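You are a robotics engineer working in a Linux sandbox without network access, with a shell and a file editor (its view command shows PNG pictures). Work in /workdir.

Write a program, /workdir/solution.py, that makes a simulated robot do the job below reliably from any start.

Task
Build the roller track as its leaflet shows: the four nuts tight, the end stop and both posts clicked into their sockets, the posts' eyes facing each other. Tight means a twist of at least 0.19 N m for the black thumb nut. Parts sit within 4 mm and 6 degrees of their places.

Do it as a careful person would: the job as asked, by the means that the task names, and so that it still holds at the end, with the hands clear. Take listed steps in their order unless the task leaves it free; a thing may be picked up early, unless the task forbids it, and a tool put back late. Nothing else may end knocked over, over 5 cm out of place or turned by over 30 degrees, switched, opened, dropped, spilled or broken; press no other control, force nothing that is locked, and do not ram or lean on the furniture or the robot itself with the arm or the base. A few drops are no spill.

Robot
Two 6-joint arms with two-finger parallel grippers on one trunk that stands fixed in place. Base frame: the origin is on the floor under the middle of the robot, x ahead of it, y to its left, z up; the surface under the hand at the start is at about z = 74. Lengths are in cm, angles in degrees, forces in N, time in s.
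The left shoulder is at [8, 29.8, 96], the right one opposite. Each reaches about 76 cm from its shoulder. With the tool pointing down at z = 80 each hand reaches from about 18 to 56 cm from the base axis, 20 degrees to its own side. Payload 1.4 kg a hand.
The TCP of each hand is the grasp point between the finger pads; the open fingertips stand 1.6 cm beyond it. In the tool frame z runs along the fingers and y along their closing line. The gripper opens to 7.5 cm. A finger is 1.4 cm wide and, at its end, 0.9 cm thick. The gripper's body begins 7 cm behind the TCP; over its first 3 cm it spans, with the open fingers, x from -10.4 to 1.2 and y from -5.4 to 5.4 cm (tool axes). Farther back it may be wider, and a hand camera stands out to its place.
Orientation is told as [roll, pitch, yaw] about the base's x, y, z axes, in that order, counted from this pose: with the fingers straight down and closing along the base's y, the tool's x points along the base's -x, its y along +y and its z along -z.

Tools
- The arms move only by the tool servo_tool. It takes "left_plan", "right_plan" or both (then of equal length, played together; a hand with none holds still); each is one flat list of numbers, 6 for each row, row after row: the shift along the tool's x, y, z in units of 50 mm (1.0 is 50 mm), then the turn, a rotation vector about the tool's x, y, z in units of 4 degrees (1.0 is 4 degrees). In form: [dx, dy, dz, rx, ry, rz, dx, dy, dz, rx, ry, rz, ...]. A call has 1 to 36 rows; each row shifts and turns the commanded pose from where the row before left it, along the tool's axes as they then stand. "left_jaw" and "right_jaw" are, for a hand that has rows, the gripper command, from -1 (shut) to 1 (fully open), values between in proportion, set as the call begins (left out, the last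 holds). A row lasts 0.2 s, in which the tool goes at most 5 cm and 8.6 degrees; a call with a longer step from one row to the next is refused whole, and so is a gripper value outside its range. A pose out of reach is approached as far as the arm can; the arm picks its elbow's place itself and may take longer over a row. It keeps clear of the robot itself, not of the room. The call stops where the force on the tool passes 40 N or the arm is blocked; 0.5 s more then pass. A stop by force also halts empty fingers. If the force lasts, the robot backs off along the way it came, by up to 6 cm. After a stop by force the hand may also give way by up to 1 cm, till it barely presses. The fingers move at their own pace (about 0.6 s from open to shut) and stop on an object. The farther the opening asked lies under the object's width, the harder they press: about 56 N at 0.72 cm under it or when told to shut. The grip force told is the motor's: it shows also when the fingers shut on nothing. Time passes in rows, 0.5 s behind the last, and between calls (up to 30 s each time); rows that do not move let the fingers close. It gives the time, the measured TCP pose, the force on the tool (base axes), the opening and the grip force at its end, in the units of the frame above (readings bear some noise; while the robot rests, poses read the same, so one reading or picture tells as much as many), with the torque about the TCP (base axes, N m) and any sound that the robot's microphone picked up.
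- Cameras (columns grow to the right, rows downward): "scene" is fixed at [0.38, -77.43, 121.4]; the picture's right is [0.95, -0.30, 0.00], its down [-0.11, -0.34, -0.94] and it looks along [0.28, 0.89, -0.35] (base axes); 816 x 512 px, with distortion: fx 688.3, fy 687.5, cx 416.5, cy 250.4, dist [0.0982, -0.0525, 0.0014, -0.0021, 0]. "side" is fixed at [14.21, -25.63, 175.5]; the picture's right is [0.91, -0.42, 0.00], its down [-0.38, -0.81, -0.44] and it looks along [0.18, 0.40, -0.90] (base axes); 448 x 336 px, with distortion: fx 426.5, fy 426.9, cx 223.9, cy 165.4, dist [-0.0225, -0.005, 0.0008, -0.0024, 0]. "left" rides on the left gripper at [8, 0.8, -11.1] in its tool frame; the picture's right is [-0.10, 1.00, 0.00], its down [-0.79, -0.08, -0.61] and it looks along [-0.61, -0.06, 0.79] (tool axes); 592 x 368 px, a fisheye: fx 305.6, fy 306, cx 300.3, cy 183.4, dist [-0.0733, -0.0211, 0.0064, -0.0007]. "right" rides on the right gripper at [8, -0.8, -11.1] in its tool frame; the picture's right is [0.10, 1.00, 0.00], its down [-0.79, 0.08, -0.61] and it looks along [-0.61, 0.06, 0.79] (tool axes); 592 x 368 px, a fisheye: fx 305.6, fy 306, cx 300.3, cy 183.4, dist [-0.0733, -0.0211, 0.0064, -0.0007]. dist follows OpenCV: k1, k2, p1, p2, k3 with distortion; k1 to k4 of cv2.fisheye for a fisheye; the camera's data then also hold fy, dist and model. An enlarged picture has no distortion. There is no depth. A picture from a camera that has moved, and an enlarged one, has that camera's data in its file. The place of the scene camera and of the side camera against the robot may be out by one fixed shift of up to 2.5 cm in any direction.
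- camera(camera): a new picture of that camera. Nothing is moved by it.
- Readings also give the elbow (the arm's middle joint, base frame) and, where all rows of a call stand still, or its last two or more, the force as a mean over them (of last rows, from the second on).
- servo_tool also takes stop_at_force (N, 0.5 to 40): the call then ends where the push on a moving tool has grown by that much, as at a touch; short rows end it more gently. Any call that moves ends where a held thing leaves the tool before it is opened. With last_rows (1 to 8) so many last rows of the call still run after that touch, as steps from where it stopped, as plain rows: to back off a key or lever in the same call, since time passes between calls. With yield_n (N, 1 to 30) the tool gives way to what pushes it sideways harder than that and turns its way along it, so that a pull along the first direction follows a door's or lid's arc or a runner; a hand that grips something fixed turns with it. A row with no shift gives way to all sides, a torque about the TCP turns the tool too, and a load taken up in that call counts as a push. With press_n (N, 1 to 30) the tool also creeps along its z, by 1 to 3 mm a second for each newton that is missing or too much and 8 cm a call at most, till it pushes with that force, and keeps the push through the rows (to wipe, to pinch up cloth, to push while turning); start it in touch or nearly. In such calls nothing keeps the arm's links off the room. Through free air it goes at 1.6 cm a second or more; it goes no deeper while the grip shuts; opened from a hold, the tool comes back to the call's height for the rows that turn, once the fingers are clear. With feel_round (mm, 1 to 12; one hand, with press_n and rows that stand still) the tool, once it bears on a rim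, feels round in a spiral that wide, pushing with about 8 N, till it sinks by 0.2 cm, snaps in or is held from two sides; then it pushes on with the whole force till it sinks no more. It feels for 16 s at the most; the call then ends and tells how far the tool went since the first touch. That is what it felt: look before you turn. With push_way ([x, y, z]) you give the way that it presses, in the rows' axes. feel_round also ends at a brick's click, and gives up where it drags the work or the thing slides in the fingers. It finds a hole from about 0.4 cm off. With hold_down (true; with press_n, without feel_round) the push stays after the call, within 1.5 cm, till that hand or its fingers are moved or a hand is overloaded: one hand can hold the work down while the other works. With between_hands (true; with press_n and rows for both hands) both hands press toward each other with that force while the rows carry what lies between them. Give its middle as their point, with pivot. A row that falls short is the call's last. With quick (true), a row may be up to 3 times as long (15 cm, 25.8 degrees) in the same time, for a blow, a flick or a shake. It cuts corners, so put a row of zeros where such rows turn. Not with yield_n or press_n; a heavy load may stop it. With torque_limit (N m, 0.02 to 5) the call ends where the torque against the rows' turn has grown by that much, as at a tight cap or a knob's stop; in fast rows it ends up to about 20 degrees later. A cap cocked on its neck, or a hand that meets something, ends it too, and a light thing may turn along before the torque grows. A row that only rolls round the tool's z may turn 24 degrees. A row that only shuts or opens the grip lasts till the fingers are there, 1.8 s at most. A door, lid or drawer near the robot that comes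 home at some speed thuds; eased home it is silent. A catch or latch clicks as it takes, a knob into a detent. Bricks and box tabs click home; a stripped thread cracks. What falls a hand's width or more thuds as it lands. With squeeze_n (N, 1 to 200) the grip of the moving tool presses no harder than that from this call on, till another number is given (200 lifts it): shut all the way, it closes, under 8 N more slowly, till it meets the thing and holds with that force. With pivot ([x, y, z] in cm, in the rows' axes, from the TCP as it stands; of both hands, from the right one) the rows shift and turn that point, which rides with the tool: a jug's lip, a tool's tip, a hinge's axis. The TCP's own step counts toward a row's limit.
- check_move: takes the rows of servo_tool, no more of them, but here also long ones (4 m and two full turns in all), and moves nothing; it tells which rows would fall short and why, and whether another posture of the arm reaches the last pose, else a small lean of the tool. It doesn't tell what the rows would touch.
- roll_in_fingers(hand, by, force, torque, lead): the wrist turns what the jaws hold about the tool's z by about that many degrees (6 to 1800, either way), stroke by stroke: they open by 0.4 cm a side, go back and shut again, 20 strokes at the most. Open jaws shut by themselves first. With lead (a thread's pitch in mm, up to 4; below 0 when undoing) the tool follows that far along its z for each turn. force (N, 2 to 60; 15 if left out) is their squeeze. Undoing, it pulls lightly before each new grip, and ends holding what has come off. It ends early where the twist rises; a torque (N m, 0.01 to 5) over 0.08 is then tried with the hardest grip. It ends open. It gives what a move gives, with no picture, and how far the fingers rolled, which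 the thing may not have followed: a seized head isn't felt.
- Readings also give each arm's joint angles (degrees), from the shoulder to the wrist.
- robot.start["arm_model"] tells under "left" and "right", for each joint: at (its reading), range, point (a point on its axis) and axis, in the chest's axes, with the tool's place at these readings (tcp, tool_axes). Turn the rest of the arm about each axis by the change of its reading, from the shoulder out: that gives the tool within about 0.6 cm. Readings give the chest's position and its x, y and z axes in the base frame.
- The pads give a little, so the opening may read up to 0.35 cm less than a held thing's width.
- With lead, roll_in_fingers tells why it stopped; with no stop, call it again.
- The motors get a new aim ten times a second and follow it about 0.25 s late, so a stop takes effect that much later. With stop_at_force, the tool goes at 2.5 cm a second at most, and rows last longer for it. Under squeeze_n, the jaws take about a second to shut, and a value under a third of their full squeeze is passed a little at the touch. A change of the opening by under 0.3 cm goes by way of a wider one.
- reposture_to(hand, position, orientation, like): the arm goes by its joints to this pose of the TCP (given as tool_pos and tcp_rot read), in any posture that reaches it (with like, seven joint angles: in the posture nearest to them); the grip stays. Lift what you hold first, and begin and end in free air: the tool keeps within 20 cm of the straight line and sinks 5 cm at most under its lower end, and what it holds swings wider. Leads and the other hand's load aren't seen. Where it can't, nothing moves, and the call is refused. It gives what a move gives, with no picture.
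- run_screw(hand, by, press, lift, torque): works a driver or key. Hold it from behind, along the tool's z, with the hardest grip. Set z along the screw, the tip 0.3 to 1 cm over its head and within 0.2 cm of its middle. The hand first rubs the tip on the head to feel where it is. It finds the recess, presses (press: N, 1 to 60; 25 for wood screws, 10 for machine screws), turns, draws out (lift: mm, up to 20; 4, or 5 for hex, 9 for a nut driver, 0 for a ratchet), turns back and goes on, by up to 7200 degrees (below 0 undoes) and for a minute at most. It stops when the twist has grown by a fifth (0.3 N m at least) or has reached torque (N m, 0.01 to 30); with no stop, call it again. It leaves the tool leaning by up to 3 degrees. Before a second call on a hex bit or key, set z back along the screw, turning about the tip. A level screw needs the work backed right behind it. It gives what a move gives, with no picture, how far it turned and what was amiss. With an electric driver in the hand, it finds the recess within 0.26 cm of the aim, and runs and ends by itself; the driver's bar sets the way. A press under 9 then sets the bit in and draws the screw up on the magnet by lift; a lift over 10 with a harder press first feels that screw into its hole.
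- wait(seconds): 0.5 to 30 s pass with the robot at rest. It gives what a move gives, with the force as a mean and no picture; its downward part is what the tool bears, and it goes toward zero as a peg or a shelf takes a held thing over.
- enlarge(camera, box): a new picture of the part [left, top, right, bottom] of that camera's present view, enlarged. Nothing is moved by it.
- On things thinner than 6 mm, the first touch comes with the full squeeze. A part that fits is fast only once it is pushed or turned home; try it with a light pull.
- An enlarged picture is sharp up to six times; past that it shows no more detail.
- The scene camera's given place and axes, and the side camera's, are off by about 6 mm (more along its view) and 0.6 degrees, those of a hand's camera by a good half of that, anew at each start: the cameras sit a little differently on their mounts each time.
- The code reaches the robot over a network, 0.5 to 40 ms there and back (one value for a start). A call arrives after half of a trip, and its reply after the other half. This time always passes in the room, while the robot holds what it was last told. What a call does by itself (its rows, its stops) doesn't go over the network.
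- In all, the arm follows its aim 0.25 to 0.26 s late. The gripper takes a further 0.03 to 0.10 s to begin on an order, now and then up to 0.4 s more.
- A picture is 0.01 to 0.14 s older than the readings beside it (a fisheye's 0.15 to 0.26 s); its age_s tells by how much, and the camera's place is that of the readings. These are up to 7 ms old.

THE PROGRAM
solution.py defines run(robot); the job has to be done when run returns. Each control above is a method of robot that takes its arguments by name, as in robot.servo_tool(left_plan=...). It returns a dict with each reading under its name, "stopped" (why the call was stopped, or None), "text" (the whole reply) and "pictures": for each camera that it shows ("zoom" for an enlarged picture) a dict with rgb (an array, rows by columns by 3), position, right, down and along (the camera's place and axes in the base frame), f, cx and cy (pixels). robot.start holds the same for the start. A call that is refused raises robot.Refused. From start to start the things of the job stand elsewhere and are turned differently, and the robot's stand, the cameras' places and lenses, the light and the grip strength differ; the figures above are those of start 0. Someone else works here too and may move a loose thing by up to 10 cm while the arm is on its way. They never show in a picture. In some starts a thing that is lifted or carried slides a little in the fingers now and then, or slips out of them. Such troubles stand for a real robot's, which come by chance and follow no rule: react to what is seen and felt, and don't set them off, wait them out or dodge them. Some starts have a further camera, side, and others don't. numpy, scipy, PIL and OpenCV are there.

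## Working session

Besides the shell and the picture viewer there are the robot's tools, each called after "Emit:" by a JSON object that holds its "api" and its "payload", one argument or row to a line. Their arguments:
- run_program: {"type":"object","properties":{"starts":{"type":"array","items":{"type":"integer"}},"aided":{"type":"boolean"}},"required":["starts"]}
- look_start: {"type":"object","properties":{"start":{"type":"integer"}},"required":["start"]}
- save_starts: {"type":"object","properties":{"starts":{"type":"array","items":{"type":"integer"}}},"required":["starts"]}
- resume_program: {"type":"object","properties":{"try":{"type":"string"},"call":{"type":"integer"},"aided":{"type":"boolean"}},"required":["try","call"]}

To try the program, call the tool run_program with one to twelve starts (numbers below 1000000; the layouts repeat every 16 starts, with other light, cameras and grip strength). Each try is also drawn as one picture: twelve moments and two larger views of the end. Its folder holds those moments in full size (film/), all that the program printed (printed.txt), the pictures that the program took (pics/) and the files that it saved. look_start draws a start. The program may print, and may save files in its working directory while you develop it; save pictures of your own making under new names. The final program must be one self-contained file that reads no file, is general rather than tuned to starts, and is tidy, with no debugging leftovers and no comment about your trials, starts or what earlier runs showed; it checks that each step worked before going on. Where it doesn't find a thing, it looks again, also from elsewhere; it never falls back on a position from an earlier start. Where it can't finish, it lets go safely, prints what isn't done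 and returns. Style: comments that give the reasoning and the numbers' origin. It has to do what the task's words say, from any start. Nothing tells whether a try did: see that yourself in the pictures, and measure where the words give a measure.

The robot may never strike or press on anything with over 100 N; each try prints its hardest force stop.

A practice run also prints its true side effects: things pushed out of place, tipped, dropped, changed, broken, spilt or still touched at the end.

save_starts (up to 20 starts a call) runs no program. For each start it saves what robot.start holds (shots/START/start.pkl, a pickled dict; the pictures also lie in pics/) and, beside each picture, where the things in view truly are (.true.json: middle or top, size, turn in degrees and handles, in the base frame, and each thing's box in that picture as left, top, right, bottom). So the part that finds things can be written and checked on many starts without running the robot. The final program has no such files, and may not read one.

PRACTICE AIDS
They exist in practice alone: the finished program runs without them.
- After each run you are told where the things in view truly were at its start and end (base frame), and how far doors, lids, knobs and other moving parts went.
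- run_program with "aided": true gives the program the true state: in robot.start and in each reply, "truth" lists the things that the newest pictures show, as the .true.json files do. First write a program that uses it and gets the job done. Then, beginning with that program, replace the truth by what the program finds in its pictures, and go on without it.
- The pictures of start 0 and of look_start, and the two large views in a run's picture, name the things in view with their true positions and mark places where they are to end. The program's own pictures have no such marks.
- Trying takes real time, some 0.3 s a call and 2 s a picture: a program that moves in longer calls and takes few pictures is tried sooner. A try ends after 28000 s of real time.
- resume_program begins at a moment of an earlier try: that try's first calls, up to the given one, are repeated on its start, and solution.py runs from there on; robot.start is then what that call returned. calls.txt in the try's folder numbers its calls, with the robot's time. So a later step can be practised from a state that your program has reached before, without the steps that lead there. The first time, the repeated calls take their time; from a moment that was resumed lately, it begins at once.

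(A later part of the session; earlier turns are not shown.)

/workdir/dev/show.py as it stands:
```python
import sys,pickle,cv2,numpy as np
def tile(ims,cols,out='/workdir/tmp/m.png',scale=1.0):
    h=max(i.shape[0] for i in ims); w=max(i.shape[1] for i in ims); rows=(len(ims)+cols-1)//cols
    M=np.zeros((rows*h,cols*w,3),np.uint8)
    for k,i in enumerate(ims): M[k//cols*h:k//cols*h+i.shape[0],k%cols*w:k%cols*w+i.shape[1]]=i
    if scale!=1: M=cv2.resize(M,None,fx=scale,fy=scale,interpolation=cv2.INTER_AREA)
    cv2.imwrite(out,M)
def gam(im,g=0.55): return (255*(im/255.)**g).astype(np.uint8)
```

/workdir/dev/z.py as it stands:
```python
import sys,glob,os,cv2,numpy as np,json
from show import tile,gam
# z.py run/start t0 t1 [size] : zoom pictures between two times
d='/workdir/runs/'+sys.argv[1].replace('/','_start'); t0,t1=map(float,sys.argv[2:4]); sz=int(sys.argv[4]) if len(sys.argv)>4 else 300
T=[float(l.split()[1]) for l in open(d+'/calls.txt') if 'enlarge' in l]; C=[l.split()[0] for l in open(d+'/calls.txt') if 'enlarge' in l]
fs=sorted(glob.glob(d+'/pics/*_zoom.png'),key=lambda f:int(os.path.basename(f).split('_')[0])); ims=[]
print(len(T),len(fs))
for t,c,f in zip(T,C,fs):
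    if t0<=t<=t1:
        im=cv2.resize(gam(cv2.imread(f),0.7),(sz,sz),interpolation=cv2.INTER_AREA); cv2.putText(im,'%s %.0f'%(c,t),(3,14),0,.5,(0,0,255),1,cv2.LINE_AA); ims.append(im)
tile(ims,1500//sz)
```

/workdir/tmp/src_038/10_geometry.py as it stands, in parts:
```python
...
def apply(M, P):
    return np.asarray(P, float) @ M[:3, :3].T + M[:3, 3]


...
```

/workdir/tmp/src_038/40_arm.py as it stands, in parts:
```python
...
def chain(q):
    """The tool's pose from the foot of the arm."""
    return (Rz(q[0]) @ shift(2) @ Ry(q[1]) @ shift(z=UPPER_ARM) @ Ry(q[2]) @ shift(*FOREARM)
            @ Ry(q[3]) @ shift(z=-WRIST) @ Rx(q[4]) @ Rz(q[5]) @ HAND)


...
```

View /workdir/tmp/m.png

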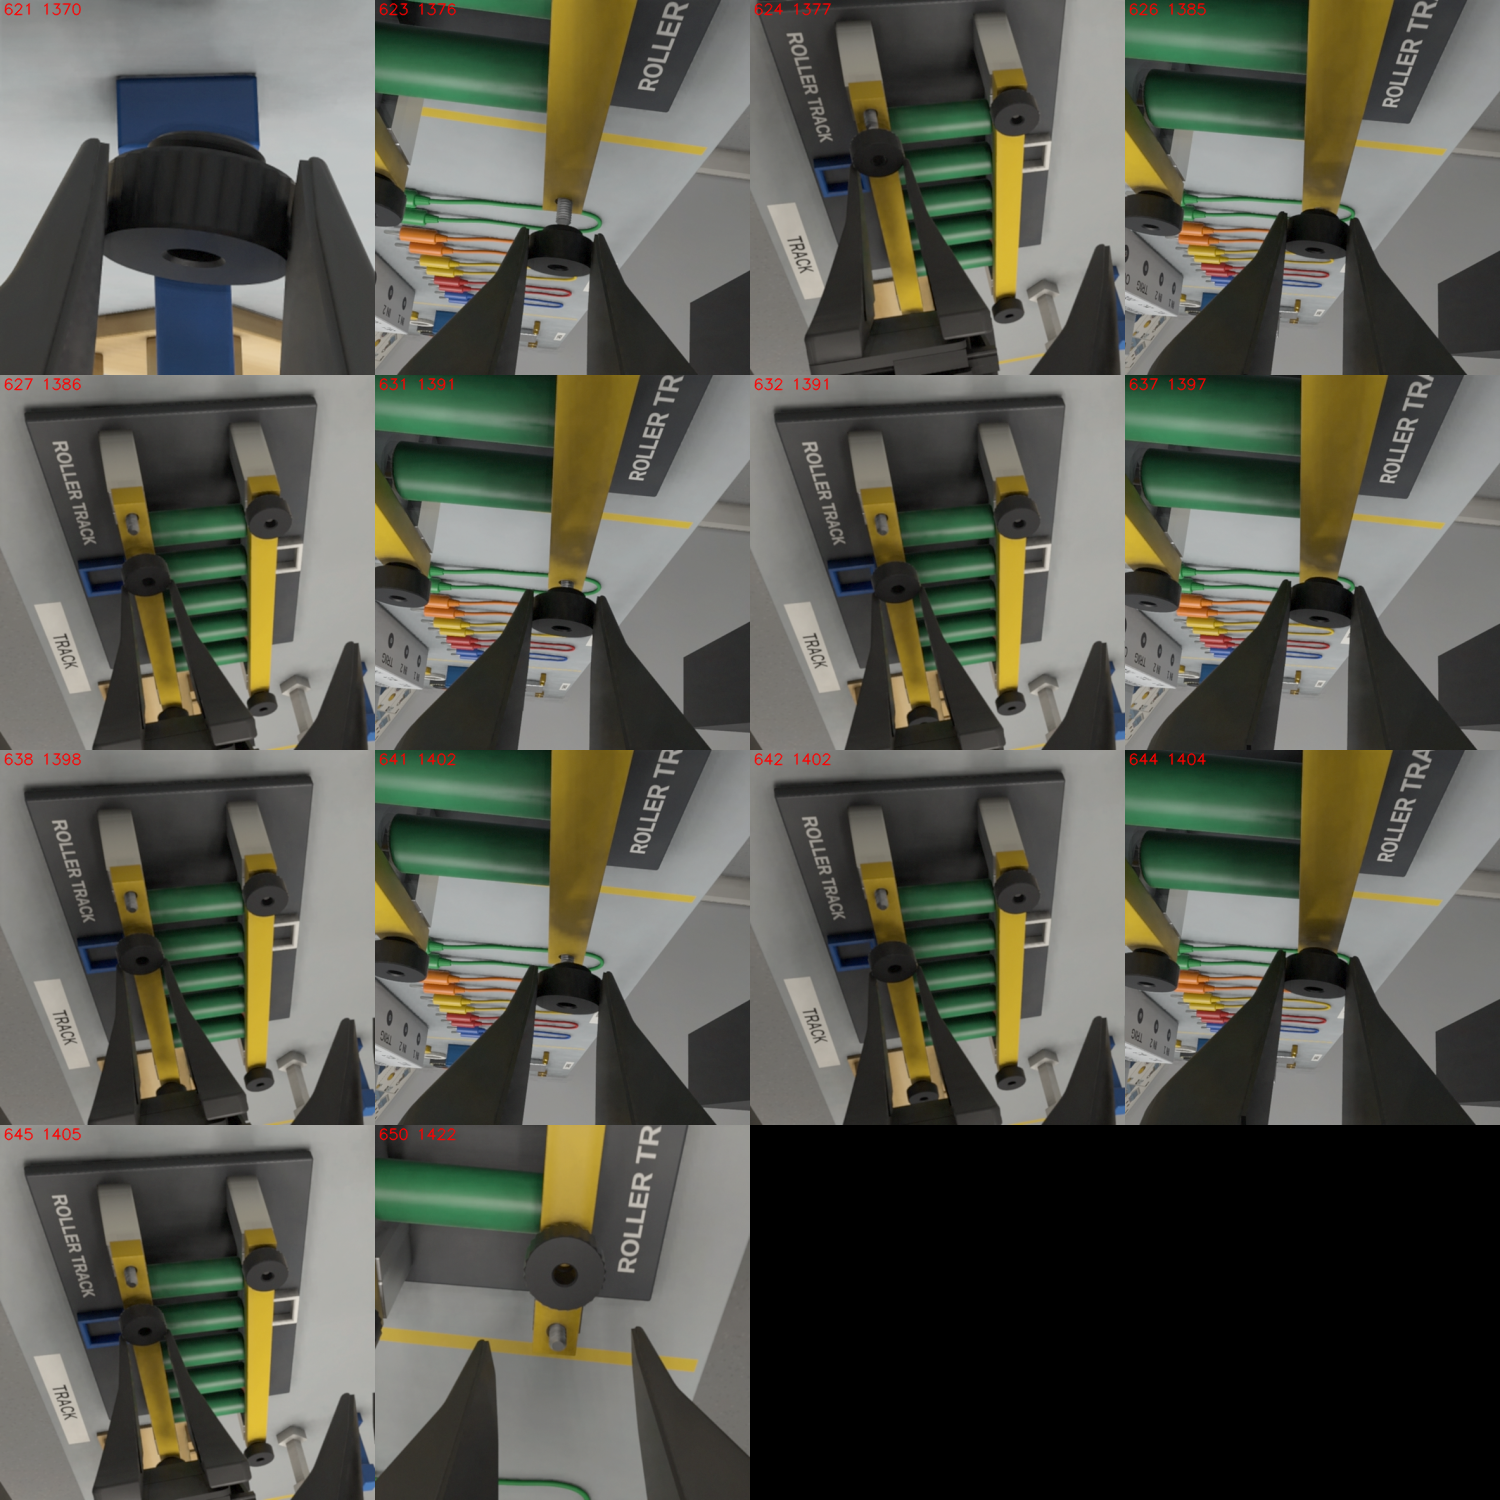

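```bash
cd /workdir/dev && for s in 74 78; do awk '{printf "%s:%.0f%s ",$1,$2,substr($4,1,1)}' ../runs/038_start$s/calls.txt | tr ' ' '\n' | grep e$ | awk -F: '$2+0>600' | tr '\n' ' '; echo; echo; done
```

```text
346:607e 347:608e 353:616e 354:616e 356:619e 357:619e 360:623e 362:634e 364:637e 369:643e 371:647e 372:648e 374:650e 375:650e 379:655e 380:655e 382:657e 383:657e 387:668e 463:889e 466:905e 468:908e 478:921e 480:929e 481:930e 483:933e 484:934e 489:940e 490:940e 495:946e 496:946e 499:950e 500:950e 506:957e 507:957e 511:962e 512:962e 514:964e 515:965e 520:971e 521:972e 527:979e 528:979e 531:983e 532:983e 535:986e 536:987e 540:992e 541:992e 544:995e 545:996e 551:1003e 552:1003e 556:1008e 557:1008e 563:1016e 564:1016e 566:1018e 567:1018e 571:1030e 639:1240e 642:1278e 644:1279e 650:1287e 652:1291e 659:1300e 661:1304e 663:1307e 670:1316e 672:1320e 673:1322e 675:1324e 676:1325e 682:1332e 683:1333e 688:1339e 689:1339e 694:1345e 695:1346e 697:1348e 698:1348e 702:1356e 768:1573e 770:1577e 772:1584e 791:1626e 793:1631e 795:1634e 803:1644e 805:1652e 806:1652e 808:1656e 809:1656e 813:1662e 814:1662e 816:1664e 817:1664e 821:1677e 872:1844e 874:1848e 876:1855e 902:1936e 904:1940e 906:1946e 917:1977e 919:1980e 921:1988e 932:2019e 934:2023e 936:2030e 956:2055e 959:2065e 961:2067e 967:2075e 969:2080e 970:2081e 973:2087e 974:2088e 980:2095e 981:2096e 987:2103e 988:2103e 992:2108e 993:2109e 996:2113e 999:2124e 1001:2126e 1007:2134e 1009:2138e 1010:2139e 1013:2145e 1014:2145e 1022:2155e 1023:2155e 1025:2157e 1026:2158e 1029:2161e 1030:2161e 1033:2165e 1036:2177e 1038:2179e 1044:2187e 1046:2191e 1053:2201e 1056:2211e 1058:2212e 1063:2219e 1066:2229e 1067:2230e 1070:2235e 1071:2235e 1074:2238e 1075:2239e 1077:2241e 1078:2242e 1083:2248e 1084:2248e 1087:2252e 1089:2257e 

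316:608e 318:613e 319:614e 321:616e 322:616e 326:621e 327:621e 329:623e 330:623e 332:626e 333:626e 335:628e 336:628e 340:639e 425:906e 427:914e 429:917e 439:930e 441:935e 442:936e 444:938e 445:939e 449:944e 450:944e 452:946e 453:947e 457:959e 536:1214e 538:1220e 540:1222e 550:1236e 552:1242e 553:1243e 555:1245e 556:1245e 562:1253e 563:1254e 565:1256e 566:1256e 570:1268e 646:1526e 648:1530e 650:1538e 682:1612e 684:1621e 686:1624e 688:1625e 693:1632e 695:1638e 696:1639e 698:1641e 699:1642e 706:1651e 707:1651e 709:1654e 710:1654e 714:1663e 802:1941e 804:1947e 806:1949e 815:1961e 817:1965e 818:1967e 821:1972e 822:1972e 828:1980e 829:1980e 833:1985e 834:1986e 837:1989e 838:1990e 841:1994e 843:1997e 845:1999e 855:2012e 857:2018e 858:2019e 861:2024e 862:2024e 868:2032e 869:2032e 871:2034e 872:2035e 875:2039e 876:2039e 879:2044e 881:2051e 883:2053e 890:2063e 892:2068e 899:2079e 901:2086e 903:2088e 912:2100e 915:2111e 916:2112e 919:2116e 920:2117e 926:2124e 927:2125e 929:2127e 930:2127e 933:2131e 934:2131e 937:2135e 939:2140e 
```

Emit:
{"api": "save_starts", "payload": {
  "starts": [73,74,76,77,78,80,83]
}}

```text
shots/73: start.pkl, pics/000_scene.true.json, pics/000_right.true.json, pics/000_left.true.json, pics/000_side.true.json
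shots/74: start.pkl, pics/000_scene.true.json, pics/000_right.true.json, pics/000_left.true.json, pics/000_side.true.json
shots/76: start.pkl, pics/000_scene.true.json, pics/000_right.true.json, pics/000_left.true.json, pics/000_side.true.json
shots/77: start.pkl, pics/000_scene.true.json, pics/000_right.true.json, pics/000_left.true.json, pics/000_side.true.json
shots/78: start.pkl, pics/000_scene.true.json, pics/000_right.true.json, pics/000_left.true.json, pics/000_side.true.json
shots/80: start.pkl, pics/000_scene.true.json, pics/000_right.true.json, pics/000_left.true.json, pics/000_side.true.json
shots/83: start.pkl, pics/000_scene.true.json, pics/000_right.true.json, pics/000_left.true.json, pics/000_side.true.json
```

```bash
cd /workdir/dev && python3 z.py 038/74 1345 2060 300; sed -n 750,792p ../runs/038_start74/calls.txt | awk '{printf "%s:%s:%s ",$1,$2,substr($4,1,1)}'; grep -n "not on its stud" -B14 ../runs/032_start68/log.txt | cut -c1-200
```

```text
291 291
750:1518.1:s 751:1519.6:s 752:1525.6:s 753:1526.7:s 754:1529.0:s 755:1534.8:s 756:1536.3:s 757:1542.2:s 758:1543.3:s 759:1545.7:s 760:1551.4:s 761:1554.2:s 762:1560.1:s 763:1561.4:s 764:1564.5:s 765:1566.1:s 766:1568.0:s 767:1573.2:s 768:1573.2:e 769:1576.6:s 770:1576.6:e 771:1584.5:s 772:1584.5:e 773:1587.1:s 774:1589.5:s 775:1595.2:s 776:1596.7:s 777:1602.7:s 778:1603.8:s 779:1606.3:s 780:1610.8:s 781:1612.3:s 782:1616.7:s 783:1618.4:s 784:1619.3:s 785:1620.2:s 786:1621.1:s 787:1622.0:s 788:1623.0:s 789:1624.5:s 790:1626.2:s 791:1626.2:e 792:1631.0:s 450-[1007.1 v158] turn 0 -0.02 2.35 [-0.02  0.03  1.66] -> 0.03 [0.52 0.24 1.7 ] [ 0.5 -3.   5.8] None 
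451-[1023.9 v158] turn 1 -0.06 2.25 [-0.18  0.06  1.85] -> 0.04 [0.5  0.22 1.81] [-0.4 -3.3  6.4] None 
452-[1041.9 v158] turn 2 0.02 2.26 [-0.05  0.03  1.79] -> 0.06 [0.47 0.25 1.76] [ 0.  -2.9  6.2] None 
453-[1059.5 v158] turn 3 -0.07 2.25 [-0.06  0.04  1.72] -> 0.03 [0.46 0.22 1.75] [ 1.4 -2.7  4.5] None 
454-[1077.0 v158] turn 4 0.00 2.24 [-0.08 -0.01  1.79] -> 0.06 [0.52 0.2  1.77] [-2.9  0.3  1. ] None 
455-[1093.8 v158] turn 5 -0.06 2.27 [ 0.02 -0.02  1.8 ] -> 0.08 [0.47 0.22 1.77] [ 0.  -2.2  5.9] None 
456-[1111.4 v158] turn 6 -0.03 2.41 [-0.11  0.02  1.75] -> 0.03 [0.51 0.2  1.71] [-2.1 -1.2  0.7] None 
457-[1128.0 v158] turn 7 -0.01 2.40 [-0.13  0.01  1.77] -> 0.07 [0.48 0.22 1.75] [-0.1 -4.9  4.3] None 
458-[1145.6 v158] turn 8 0.01 2.25 [-0.63 -0.03  1.6 ] -> 0.06 [0.79 0.21 1.6 ] [-1.2 -4.9  5.9] None 
459-[1162.3 v158] turn 9 0.05 2.29 [-0.18 -0.01  1.74] -> 0.08 [0.5  0.19 1.74] [ 1.  -3.3  4.7] None 
460-[1179.4 v158] turn 10 -0.01 2.25 [-0.1   0.    1.72] -> 0.07 [0.47 0.23 1.77] [-0.3 -2.9  3.3] None 
461-[1196.2 v158] turn 11 0.02 2.21 [-0.12  0.01  1.82] -> 0.04 [0.48 0.21 1.81] [ 0.7 -3.8  3.6] None 
462-[1213.8 v158] turn 12 -0.04 2.38 [-0.02 -0.01  1.77] -> 0.05 [0.45 0.19 1.74] [ 0.6 -2.5  4.9] None 
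463-[1231.2 v158] turn 13 -0.08 2.40 [-0.09 -0.02  1.82] -> 0.04 [0.45 0.19 1.81] [ 0.  -4.1  3.5] None 
464:[1244.0 v158] TROUBLE the nut is not on its stud 
```

View /workdir/tmp/m.png

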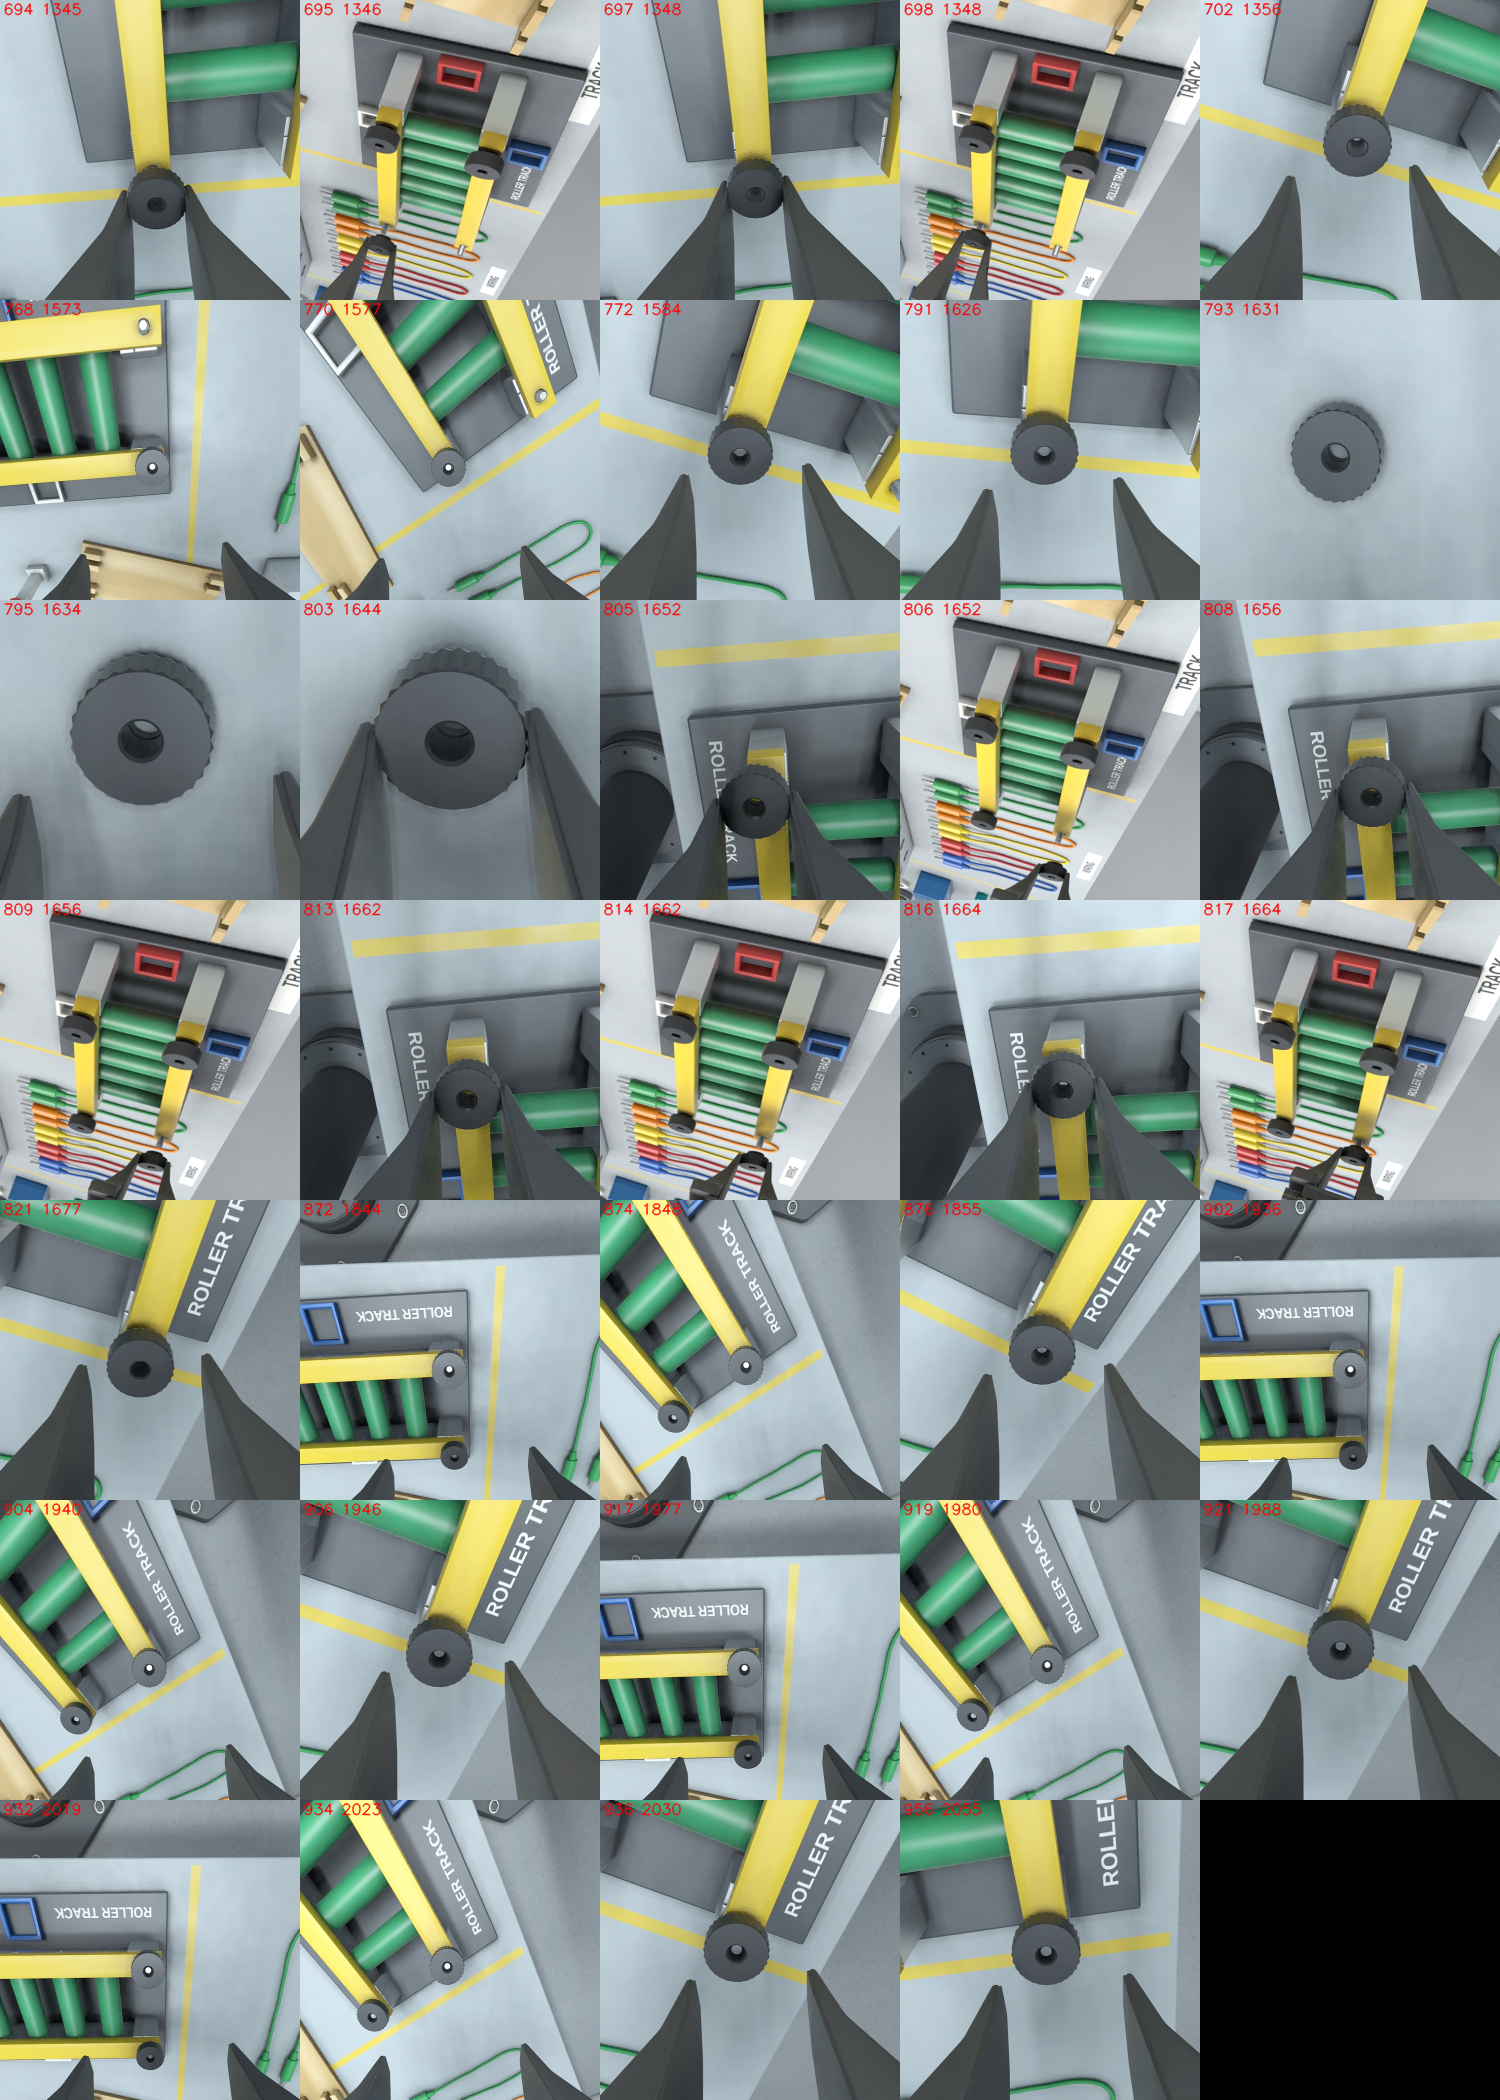

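```bash
cd /workdir/dev && python3 - <<'EOF'
from off import *
A=np.loadtxt('../runs/032_start68/arm.txt'); A=A[(A[:,0]>1100)&(A[:,0]<1246)]
side=A[-1,1]; A=A[A[:,1]==side]; ref=None
for r in A:
    M=chain(r[9:15]); tip=apply(M,(0,0,1.2))
    if ref is None and r[-1]<2.6: ref=tip
    print(r[0],int(r[2]),'aim-read',(r[3:9]-r[9:15]).round(1),'q',r[9:15].round(1),'tip',tip.round(2),'F',r[15:18],'w',r[-1])
EOF
cat ../runs/032_start68/log.txt | sed -n 440,449p | cut -c1-200
```

```text
1102.2 0 aim-read [-0.5 -0.5  0.5 -0.6 -0.4  2.3] q [-15.1  24.6  19.3 -46.    1.1 112.4] tip [ 35.13 -13.34 -13.91] F [ 1.9 -0.4 -0.2] w 3.84
1103.3 0 aim-read [-0.3 -0.1 -0.1 -0.2 -0.4  0.4] q [-15.3  24.2  19.8 -46.4   0.2 114.3] tip [ 35.12 -13.67 -13.77] F [ 1.1 -0.7 -0.4] w 3.84
1105.6 0 aim-read [-0.2 -0.1 -0.1 -0.4 -0.4 -0. ] q [-15.4  24.2  19.8 -46.2   0.2 114.6] tip [ 35.02 -13.74 -13.78] F [-0.4  1.4  0.2] w 2.41
1111.4 0 aim-read [-0.2  0.4 -0.2  0.9  1.1 -1.4] q [-27.6  31.8   7.9 -43.5  -1.4 -56.7] tip [ 35.06 -14.66 -14.02] F [-2.1 -1.2  0.7] w 2.41
1113.0 0 aim-read [-0.2  0.3 -0.1  0.5  0.4 -0.6] q [-27.6  31.9   7.8 -43.1  -0.7 -57.5] tip [ 35.11 -14.38 -14.  ] F [-0.5  1.  -0.3] w 3.77
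1118.9 0 aim-read [-0.1 -0.5  0.5 -1.1 -0.2  1.1] q [-15.5  24.6  19.3 -45.5   0.8 113.5] tip [ 34.91 -13.63 -13.88] F [-0.6  0.3 -0.1] w 3.77
1120.1 0 aim-read [-0.1 -0.2  0.2 -0.5 -0.5  0.2] q [-15.2  24.3  19.6 -46.2   0.4 114.5] tip [ 35.17 -13.55 -13.77] F [ 1.7 -0.5 -0.2] w 3.77
1122.2 0 aim-read [-0.2 -0.  -0.1 -0.3 -0.2  0.1] q [-15.1  24.1  19.9 -46.3   0.1 114.6] tip [ 35.1  -13.57 -13.76] F [ 0.4 -0.4  0.1] w 2.4
1128.0 0 aim-read [-0.1  0.2  0.1  0.6  0.8 -1.6] q [-27.7  32.    7.6 -43.1  -1.1 -56.5] tip [ 35.08 -14.62 -13.98] F [-0.1 -4.9  4.3] w 2.4
1130.4 0 aim-read [-0.   0.3  0.   0.6  1.  -1.5] q [-27.7  31.9   7.6 -43.2  -1.3 -56.7] tip [ 35.07 -14.74 -13.96] F [ 0.  -0.8 -0.3] w 3.83
1136.3 0 aim-read [-0.4 -0.2  0.3 -0.4  0.9  2.3] q [-15.2  24.3  19.5 -46.2  -0.2 112.3] tip [ 35.03 -13.79 -13.72] F [ 0.3  0.7 -1.2] w 3.83
1137.5 0 aim-read [-0.4 -0.2  0.1 -0.4 -1.1 -0. ] q [-15.2  24.4  19.6 -46.2   1.8 114.7] tip [ 35.3  -13.17 -13.91] F [ 1.2 -0.1 -0.4] w 3.83
1139.8 0 aim-read [-0.2 -0.1 -0.  -0.9 -1.3 -0.2] q [-15.4  24.2  19.8 -45.8   2.  114.8] tip [ 35.   -13.12 -13.94] F [-1.9 -0.3 -0.1] w 2.25
1145.6 0 aim-read [ 0.1 -0.3  0.6  0.4  1.3 -2.1] q [-27.9  32.5   7.  -43.   -1.4 -56. ] tip [ 35.06 -14.95 -14.14] F [-1.2 -4.9  5.9] w 2.25
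1147.1 0 aim-read [-0.3 -0.4  0.4 -0.3 -1.2 -0.9] q [-27.5  32.6   7.2 -42.3   1.1 -57.2] tip [ 35.22 -13.78 -14.1 ] F [0.6 0.3 1.3] w 3.86
1153.1 0 aim-read [-0.2 -0.3  0.2 -0.8 -0.2  1.1] q [-15.4  24.4  19.6 -45.8   0.6 113.5] tip [ 34.9  -13.63 -13.87] F [ 0.3  0.5 -0.9] w 3.86
1154.2 0 aim-read [-0.2 -0.1  0.  -0.6 -0.7  0.2] q [-15.1  24.3  19.7 -46.1   0.5 114.4] tip [ 35.07 -13.47 -13.81] F [ 0.  -0.1 -0.4] w 3.86
1156.6 0 aim-read [-0.2 -0.2  0.1 -0.6 -0.4  0.2] q [-15.1  24.3  19.7 -46.    0.3 114.4] tip [ 35.07 -13.53 -13.78] F [-1.5  0.1 -0.1] w 2.29
1162.3 0 aim-read [ 0.   0.4 -0.2  0.8  0.6 -1.5] q [-27.8  31.8   7.8 -43.4  -0.9 -56.6] tip [ 35.05 -14.64 -13.99] F [ 1.  -3.3  4.7] w 2.22
1164.1 0 aim-read [ 0.   0.4 -0.3  0.8  0.8 -1.5] q [-27.8  31.8   7.9 -43.4  -1.1 -56.7] tip [ 35.   -14.7  -14.03] F [ 1.1 -0.9  0.1] w 3.83
1170.1 0 aim-read [-0.5 -0.7  1.  -1.5 -0.9  2.1] q [-15.1  24.8  18.8 -45.2   1.5 112.5] tip [ 35.12 -13.17 -13.88] F [ 2.6 -0.5  0.3] w 3.83
1171.2 0 aim-read [-0.1 -0.3  0.2 -0.4 -0.6 -0. ] q [-15.5  24.4  19.6 -46.2   0.5 114.7] tip [ 35.14 -13.72 -13.84] F [ 2.5 -0.4 -0.6] w 3.83
1173.6 0 aim-read [-0.1 -0.1 -0.1 -0.3 -0.5 -0.1] q [-15.5  24.2  19.9 -46.4   0.3 114.7] tip [ 35.03 -13.77 -13.8 ] F [-2.4  0.7  0.7] w 2.25
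1179.4 0 aim-read [-0.2  0.2  0.1  0.5  1.  -1.3] q [-27.6  32.    7.5 -43.1  -1.3 -56.8] tip [ 35.08 -14.62 -13.96] F [-0.3 -2.9  3.3] w 2.24
1181.0 0 aim-read [-0.2  0.2  0.1  0.1  0.7 -0.5] q [-27.6  32.    7.6 -42.7  -0.9 -57.6] tip [ 35.05 -14.43 -13.96] F [-0.7  0.1  0.1] w 3.79
1186.9 0 aim-read [-0.1 -0.2  0.1 -0.6 -0.5  0.9] q [-15.5  24.3  19.7 -46.    1.1 113.7] tip [ 34.99 -13.54 -13.87] F [ 1.1 -0.7 -1.4] w 3.79
1188.1 0 aim-read [-0.1  0.1 -0.1 -0.3 -0.4  0.2] q [-15.2  24.   19.9 -46.3   0.2 114.5] tip [ 35.12 -13.59 -13.71] F [ 1.6  0.1 -0.3] w 3.79
1190.4 0 aim-read [-0.2  0.2 -0.3 -0.1 -0.2  0. ] q [-15.1  23.9  20.1 -46.5   0.  114.6] tip [ 35.1  -13.58 -13.7 ] F [-0.1  0.1  0.4] w 2.21
1196.2 0 aim-read [-0.2  0.3  0.1  0.5  1.1 -1.3] q [-27.6  31.9   7.6 -43.1  -1.3 -56.8] tip [ 35.07 -14.63 -13.92] F [ 0.7 -3.8  3.6] w 2.21
1198.5 0 aim-read [-0.1  0.4  0.   0.6  1.2 -1.2] q [-27.7  31.8   7.6 -43.2  -1.5 -56.9] tip [ 35.05 -14.77 -13.92] F [ 0.8 -0.8  0.1] w 3.86
1204.5 0 aim-read [-0.4 -0.5  0.6 -1.1 -1.1  1.5] q [-15.2  24.6  19.2 -45.5   1.7 113.2] tip [ 35.11 -13.17 -13.88] F [2.1 0.3 0. ] w 3.86
1205.7 0 aim-read [-0.2 -0.1  0.1 -0.4 -0.3  0.7] q [-15.4  24.2  19.7 -46.2   0.1 114. ] tip [ 35.01 -13.8  -13.76] F [ 1.3 -1.  -0.2] w 3.86
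1208.0 0 aim-read [-0.1 -0.1  0.1 -0.5 -0.3  0.4] q [-15.5  24.2  19.7 -46.1   0.1 114.2] tip [ 35.02 -13.85 -13.74] F [1.3 0.2 0.4] w 2.38
1213.8 0 aim-read [ 0.   0.3 -0.1  0.6  0.6 -1.1] q [-27.8  31.9   7.7 -43.2  -0.8 -57. ] tip [ 35.05 -14.59 -13.99] F [ 0.6 -2.5  4.9] w 2.38
1216.2 0 aim-read [ 0.1  0.3 -0.   0.6  0.6 -1. ] q [-27.9  31.9   7.7 -43.2  -0.9 -57.1] tip [ 35.06 -14.68 -13.97] F [ 0.6 -0.1 -0.1] w 3.77
1222.1 0 aim-read [-0.4 -0.5  0.5 -1.  -0.3  1.9] q [-15.2  24.6  19.3 -45.6   0.9 112.8] tip [ 34.97 -13.39 -13.91] F [ 0.9 -0.5 -0.3] w 3.77
1223.3 0 aim-read [-0.1  0.2 -0.2 -0.3 -0.6 -0.1] q [-15.5  23.9  20.  -46.3   0.5 114.8] tip [ 35.04 -13.69 -13.69] F [ 1.8 -0.6 -1.3] w 3.77
1225.4 0 aim-read [ 0.   0.2 -0.3 -0.3 -0.6 -0.3] q [-15.6  23.9  20.  -46.4   0.5 114.9] tip [ 35.01 -13.77 -13.7 ] F [ 1.1  1.5 -1.1] w 2.4
1231.2 0 aim-read [-0.2  0.2  0.2  0.2  1.  -1.4] q [-27.6  32.    7.4 -42.8  -1.2 -56.7] tip [ 35.05 -14.6  -13.93] F [ 0.  -4.1  3.5] w 2.4
1233.5 0 aim-read [-0.1  0.2  0.3  0.3  1.1 -1.3] q [-27.7  32.    7.4 -42.9  -1.4 -56.8] tip [ 35.06 -14.73 -13.92] F [-0.9  0.   0.5] w 3.81
1239.5 0 aim-read [ 0.3 -0.4 -0.2 -2.8  6.5  4.6] q [-15.9  24.5  20.  -43.8  -5.9 110. ] tip [ 32.87 -15.53 -13.57] F [ -2.3 -12.4  -6.1] w 3.75
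1240.8 0 aim-read [-0.9  0.1  0.4  1.2 -6.9 -2.1] q [-14.4  24.   19.2 -47.8   7.5 116.7] tip [ 37.16 -11.15 -13.6 ] F [-0.3 -0.5 -0.1] w 3.8
1244.0 0 aim-read [-0.8  0.2  0.5  1.6 -7.3 -2.4] q [-14.5  23.9  19.1 -48.3   8.  117. ] tip [ 37.42 -11.14 -13.51] F [ 0.2 -0.7 -1.2] w 0.0
1245.5 0 aim-read [-0.8  0.2  0.5  1.7 -7.3 -2.4] q [-14.5  23.9  19.1 -48.3   7.9 117. ] tip [ 37.5  -11.13 -13.46] F [ 1.  -1.   0.7] w 0.79
[985.2 v155] grip [ 0.03  0.05 -0.05  0.03  0.06  0.03] [  0.83 146.     0.72  59.  ] or [ 0.03  0.05 -0.05  0.05  0.03  0.03] [  0.84 142.     0.72  57.  ]
[985.2 v155]   off [-0.01 -0.02  0.07 -0.01 -0.02  0.09] [ 2.3  0.3 -1.4]
[987.9 v155] landed [ 0.06 -0.04  0.55  0.06 -0.04  0.5 ] [-3.4  1.2  1.5] 0.34
[987.9 v156] locate bed [-0.05 -0.05 -0.11 -0.19 -0.13  0.38] 0.66 792
[987.9 v157] watch [-0.09  0.09 -0.1  -0.02 -0.42 -0.1 ] 0.65 1139
[987.9 v157] grip [-0.    0.05 -0.01  0.05  0.49  0.03] [  0.81 135.     0.71  60.  ] or [-0.    0.05 -0.01  0.05  0.61  0.03] [  0.82 132.     0.68  58.  ]
[987.9 v157] peck 0 0 [ 0.11 -0.07  0.62  0.13 -0.1   0.6 ] [-3.4  1.2  1.5] 
[992.5 v157] stroke left 24 0.00
[995.9 v157]    miss [ 0.04  0.32 -0.07 -0.13 -0.33  0.26]
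[995.9 v158] locate bed [-0.11 -0.04  0.1   0.27  0.68 -0.08] 0.66 1127
```

```bash
cd /workdir/dev && tail -42 ../runs/038_start77/calls.txt | awk '{printf "%s:%s:%s ",$1,$2,substr($4,1,1)}'; python3 z.py 038/77 1440 1600 375; cp ../tmp/m.png ../tmp/m1.png; tail -82 ../runs/038_start80/calls.txt | awk '{printf "%s:%s:%s ",$1,$2,substr($4,1,1)}'; python3 z.py 038/80 1380 1480 300
```

```text
674:1510.4:s 675:1510.4:e 676:1511.8:s 677:1511.8:e 678:1513.2:s 679:1514.7:s 680:1516.7:s 681:1518.2:s 682:1518.2:e 683:1524.1:s 684:1524.1:e 685:1525.8:e 686:1528.2:s 687:1528.2:e 688:1528.5:e 689:1530.5:s 690:1531.9:s 691:1533.2:s 692:1534.5:s 693:1535.8:s 694:1537.3:s 695:1538.7:s 696:1540.0:s 697:1541.3:s 698:1542.6:s 699:1542.7:e 700:1543.0:e 701:1545.2:s 702:1546.5:s 703:1546.5:e 704:1546.8:e 705:1548.9:s 706:1548.9:e 707:1549.2:e 708:1551.5:s 709:1552.8:s 710:1554.1:s 711:1554.1:e 712:1554.3:e 713:1556.5:s 714:1558.0:s 715:1564.2:s 209 209
568:1227.1:s 569:1233.0:s 570:1234.2:s 571:1236.5:s 572:1242.2:s 573:1243.7:s 574:1249.7:s 575:1252.0:s 576:1257.5:s 577:1259.1:s 578:1265.0:s 579:1267.3:s 580:1272.9:s 581:1274.4:s 582:1280.3:s 583:1281.5:s 584:1283.8:s 585:1289.5:s 586:1291.1:s 587:1297.0:s 588:1298.1:s 589:1300.5:s 590:1306.2:s 591:1307.7:s 592:1313.7:s 593:1314.9:s 594:1317.4:s 595:1323.2:s 596:1324.7:s 597:1330.6:s 598:1333.0:s 599:1338.9:s 600:1340.4:s 601:1345.9:s 602:1347.0:s 603:1349.2:s 604:1350.1:s 605:1351.0:s 606:1352.0:s 607:1352.9:s 608:1353.8:s 609:1354.7:s 610:1355.7:s 611:1357.2:s 612:1358.9:s 613:1358.9:e 614:1390.5:s 615:1392.2:s 616:1396.7:s 617:1400.9:s 618:1400.9:e 619:1404.8:s 620:1404.8:e 621:1411.9:s 622:1412.0:e 623:1416.0:s 624:1416.1:e 625:1449.8:s 626:1449.8:e 627:1453.6:s 628:1453.7:e 629:1460.5:s 630:1460.5:e 631:1464.5:s 632:1464.5:e 633:1498.2:s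 634:1498.3:e 635:1502.2:s 636:1502.2:e 637:1508.4:s 638:1508.4:e 639:1512.5:s 640:1512.5:e 641:1546.3:s 642:1546.3:e 643:1550.2:s 644:1550.2:e 645:1557.2:s 646:1557.2:e 647:1561.1:s 648:1561.1:e 649:1595.3:s 191 191
```

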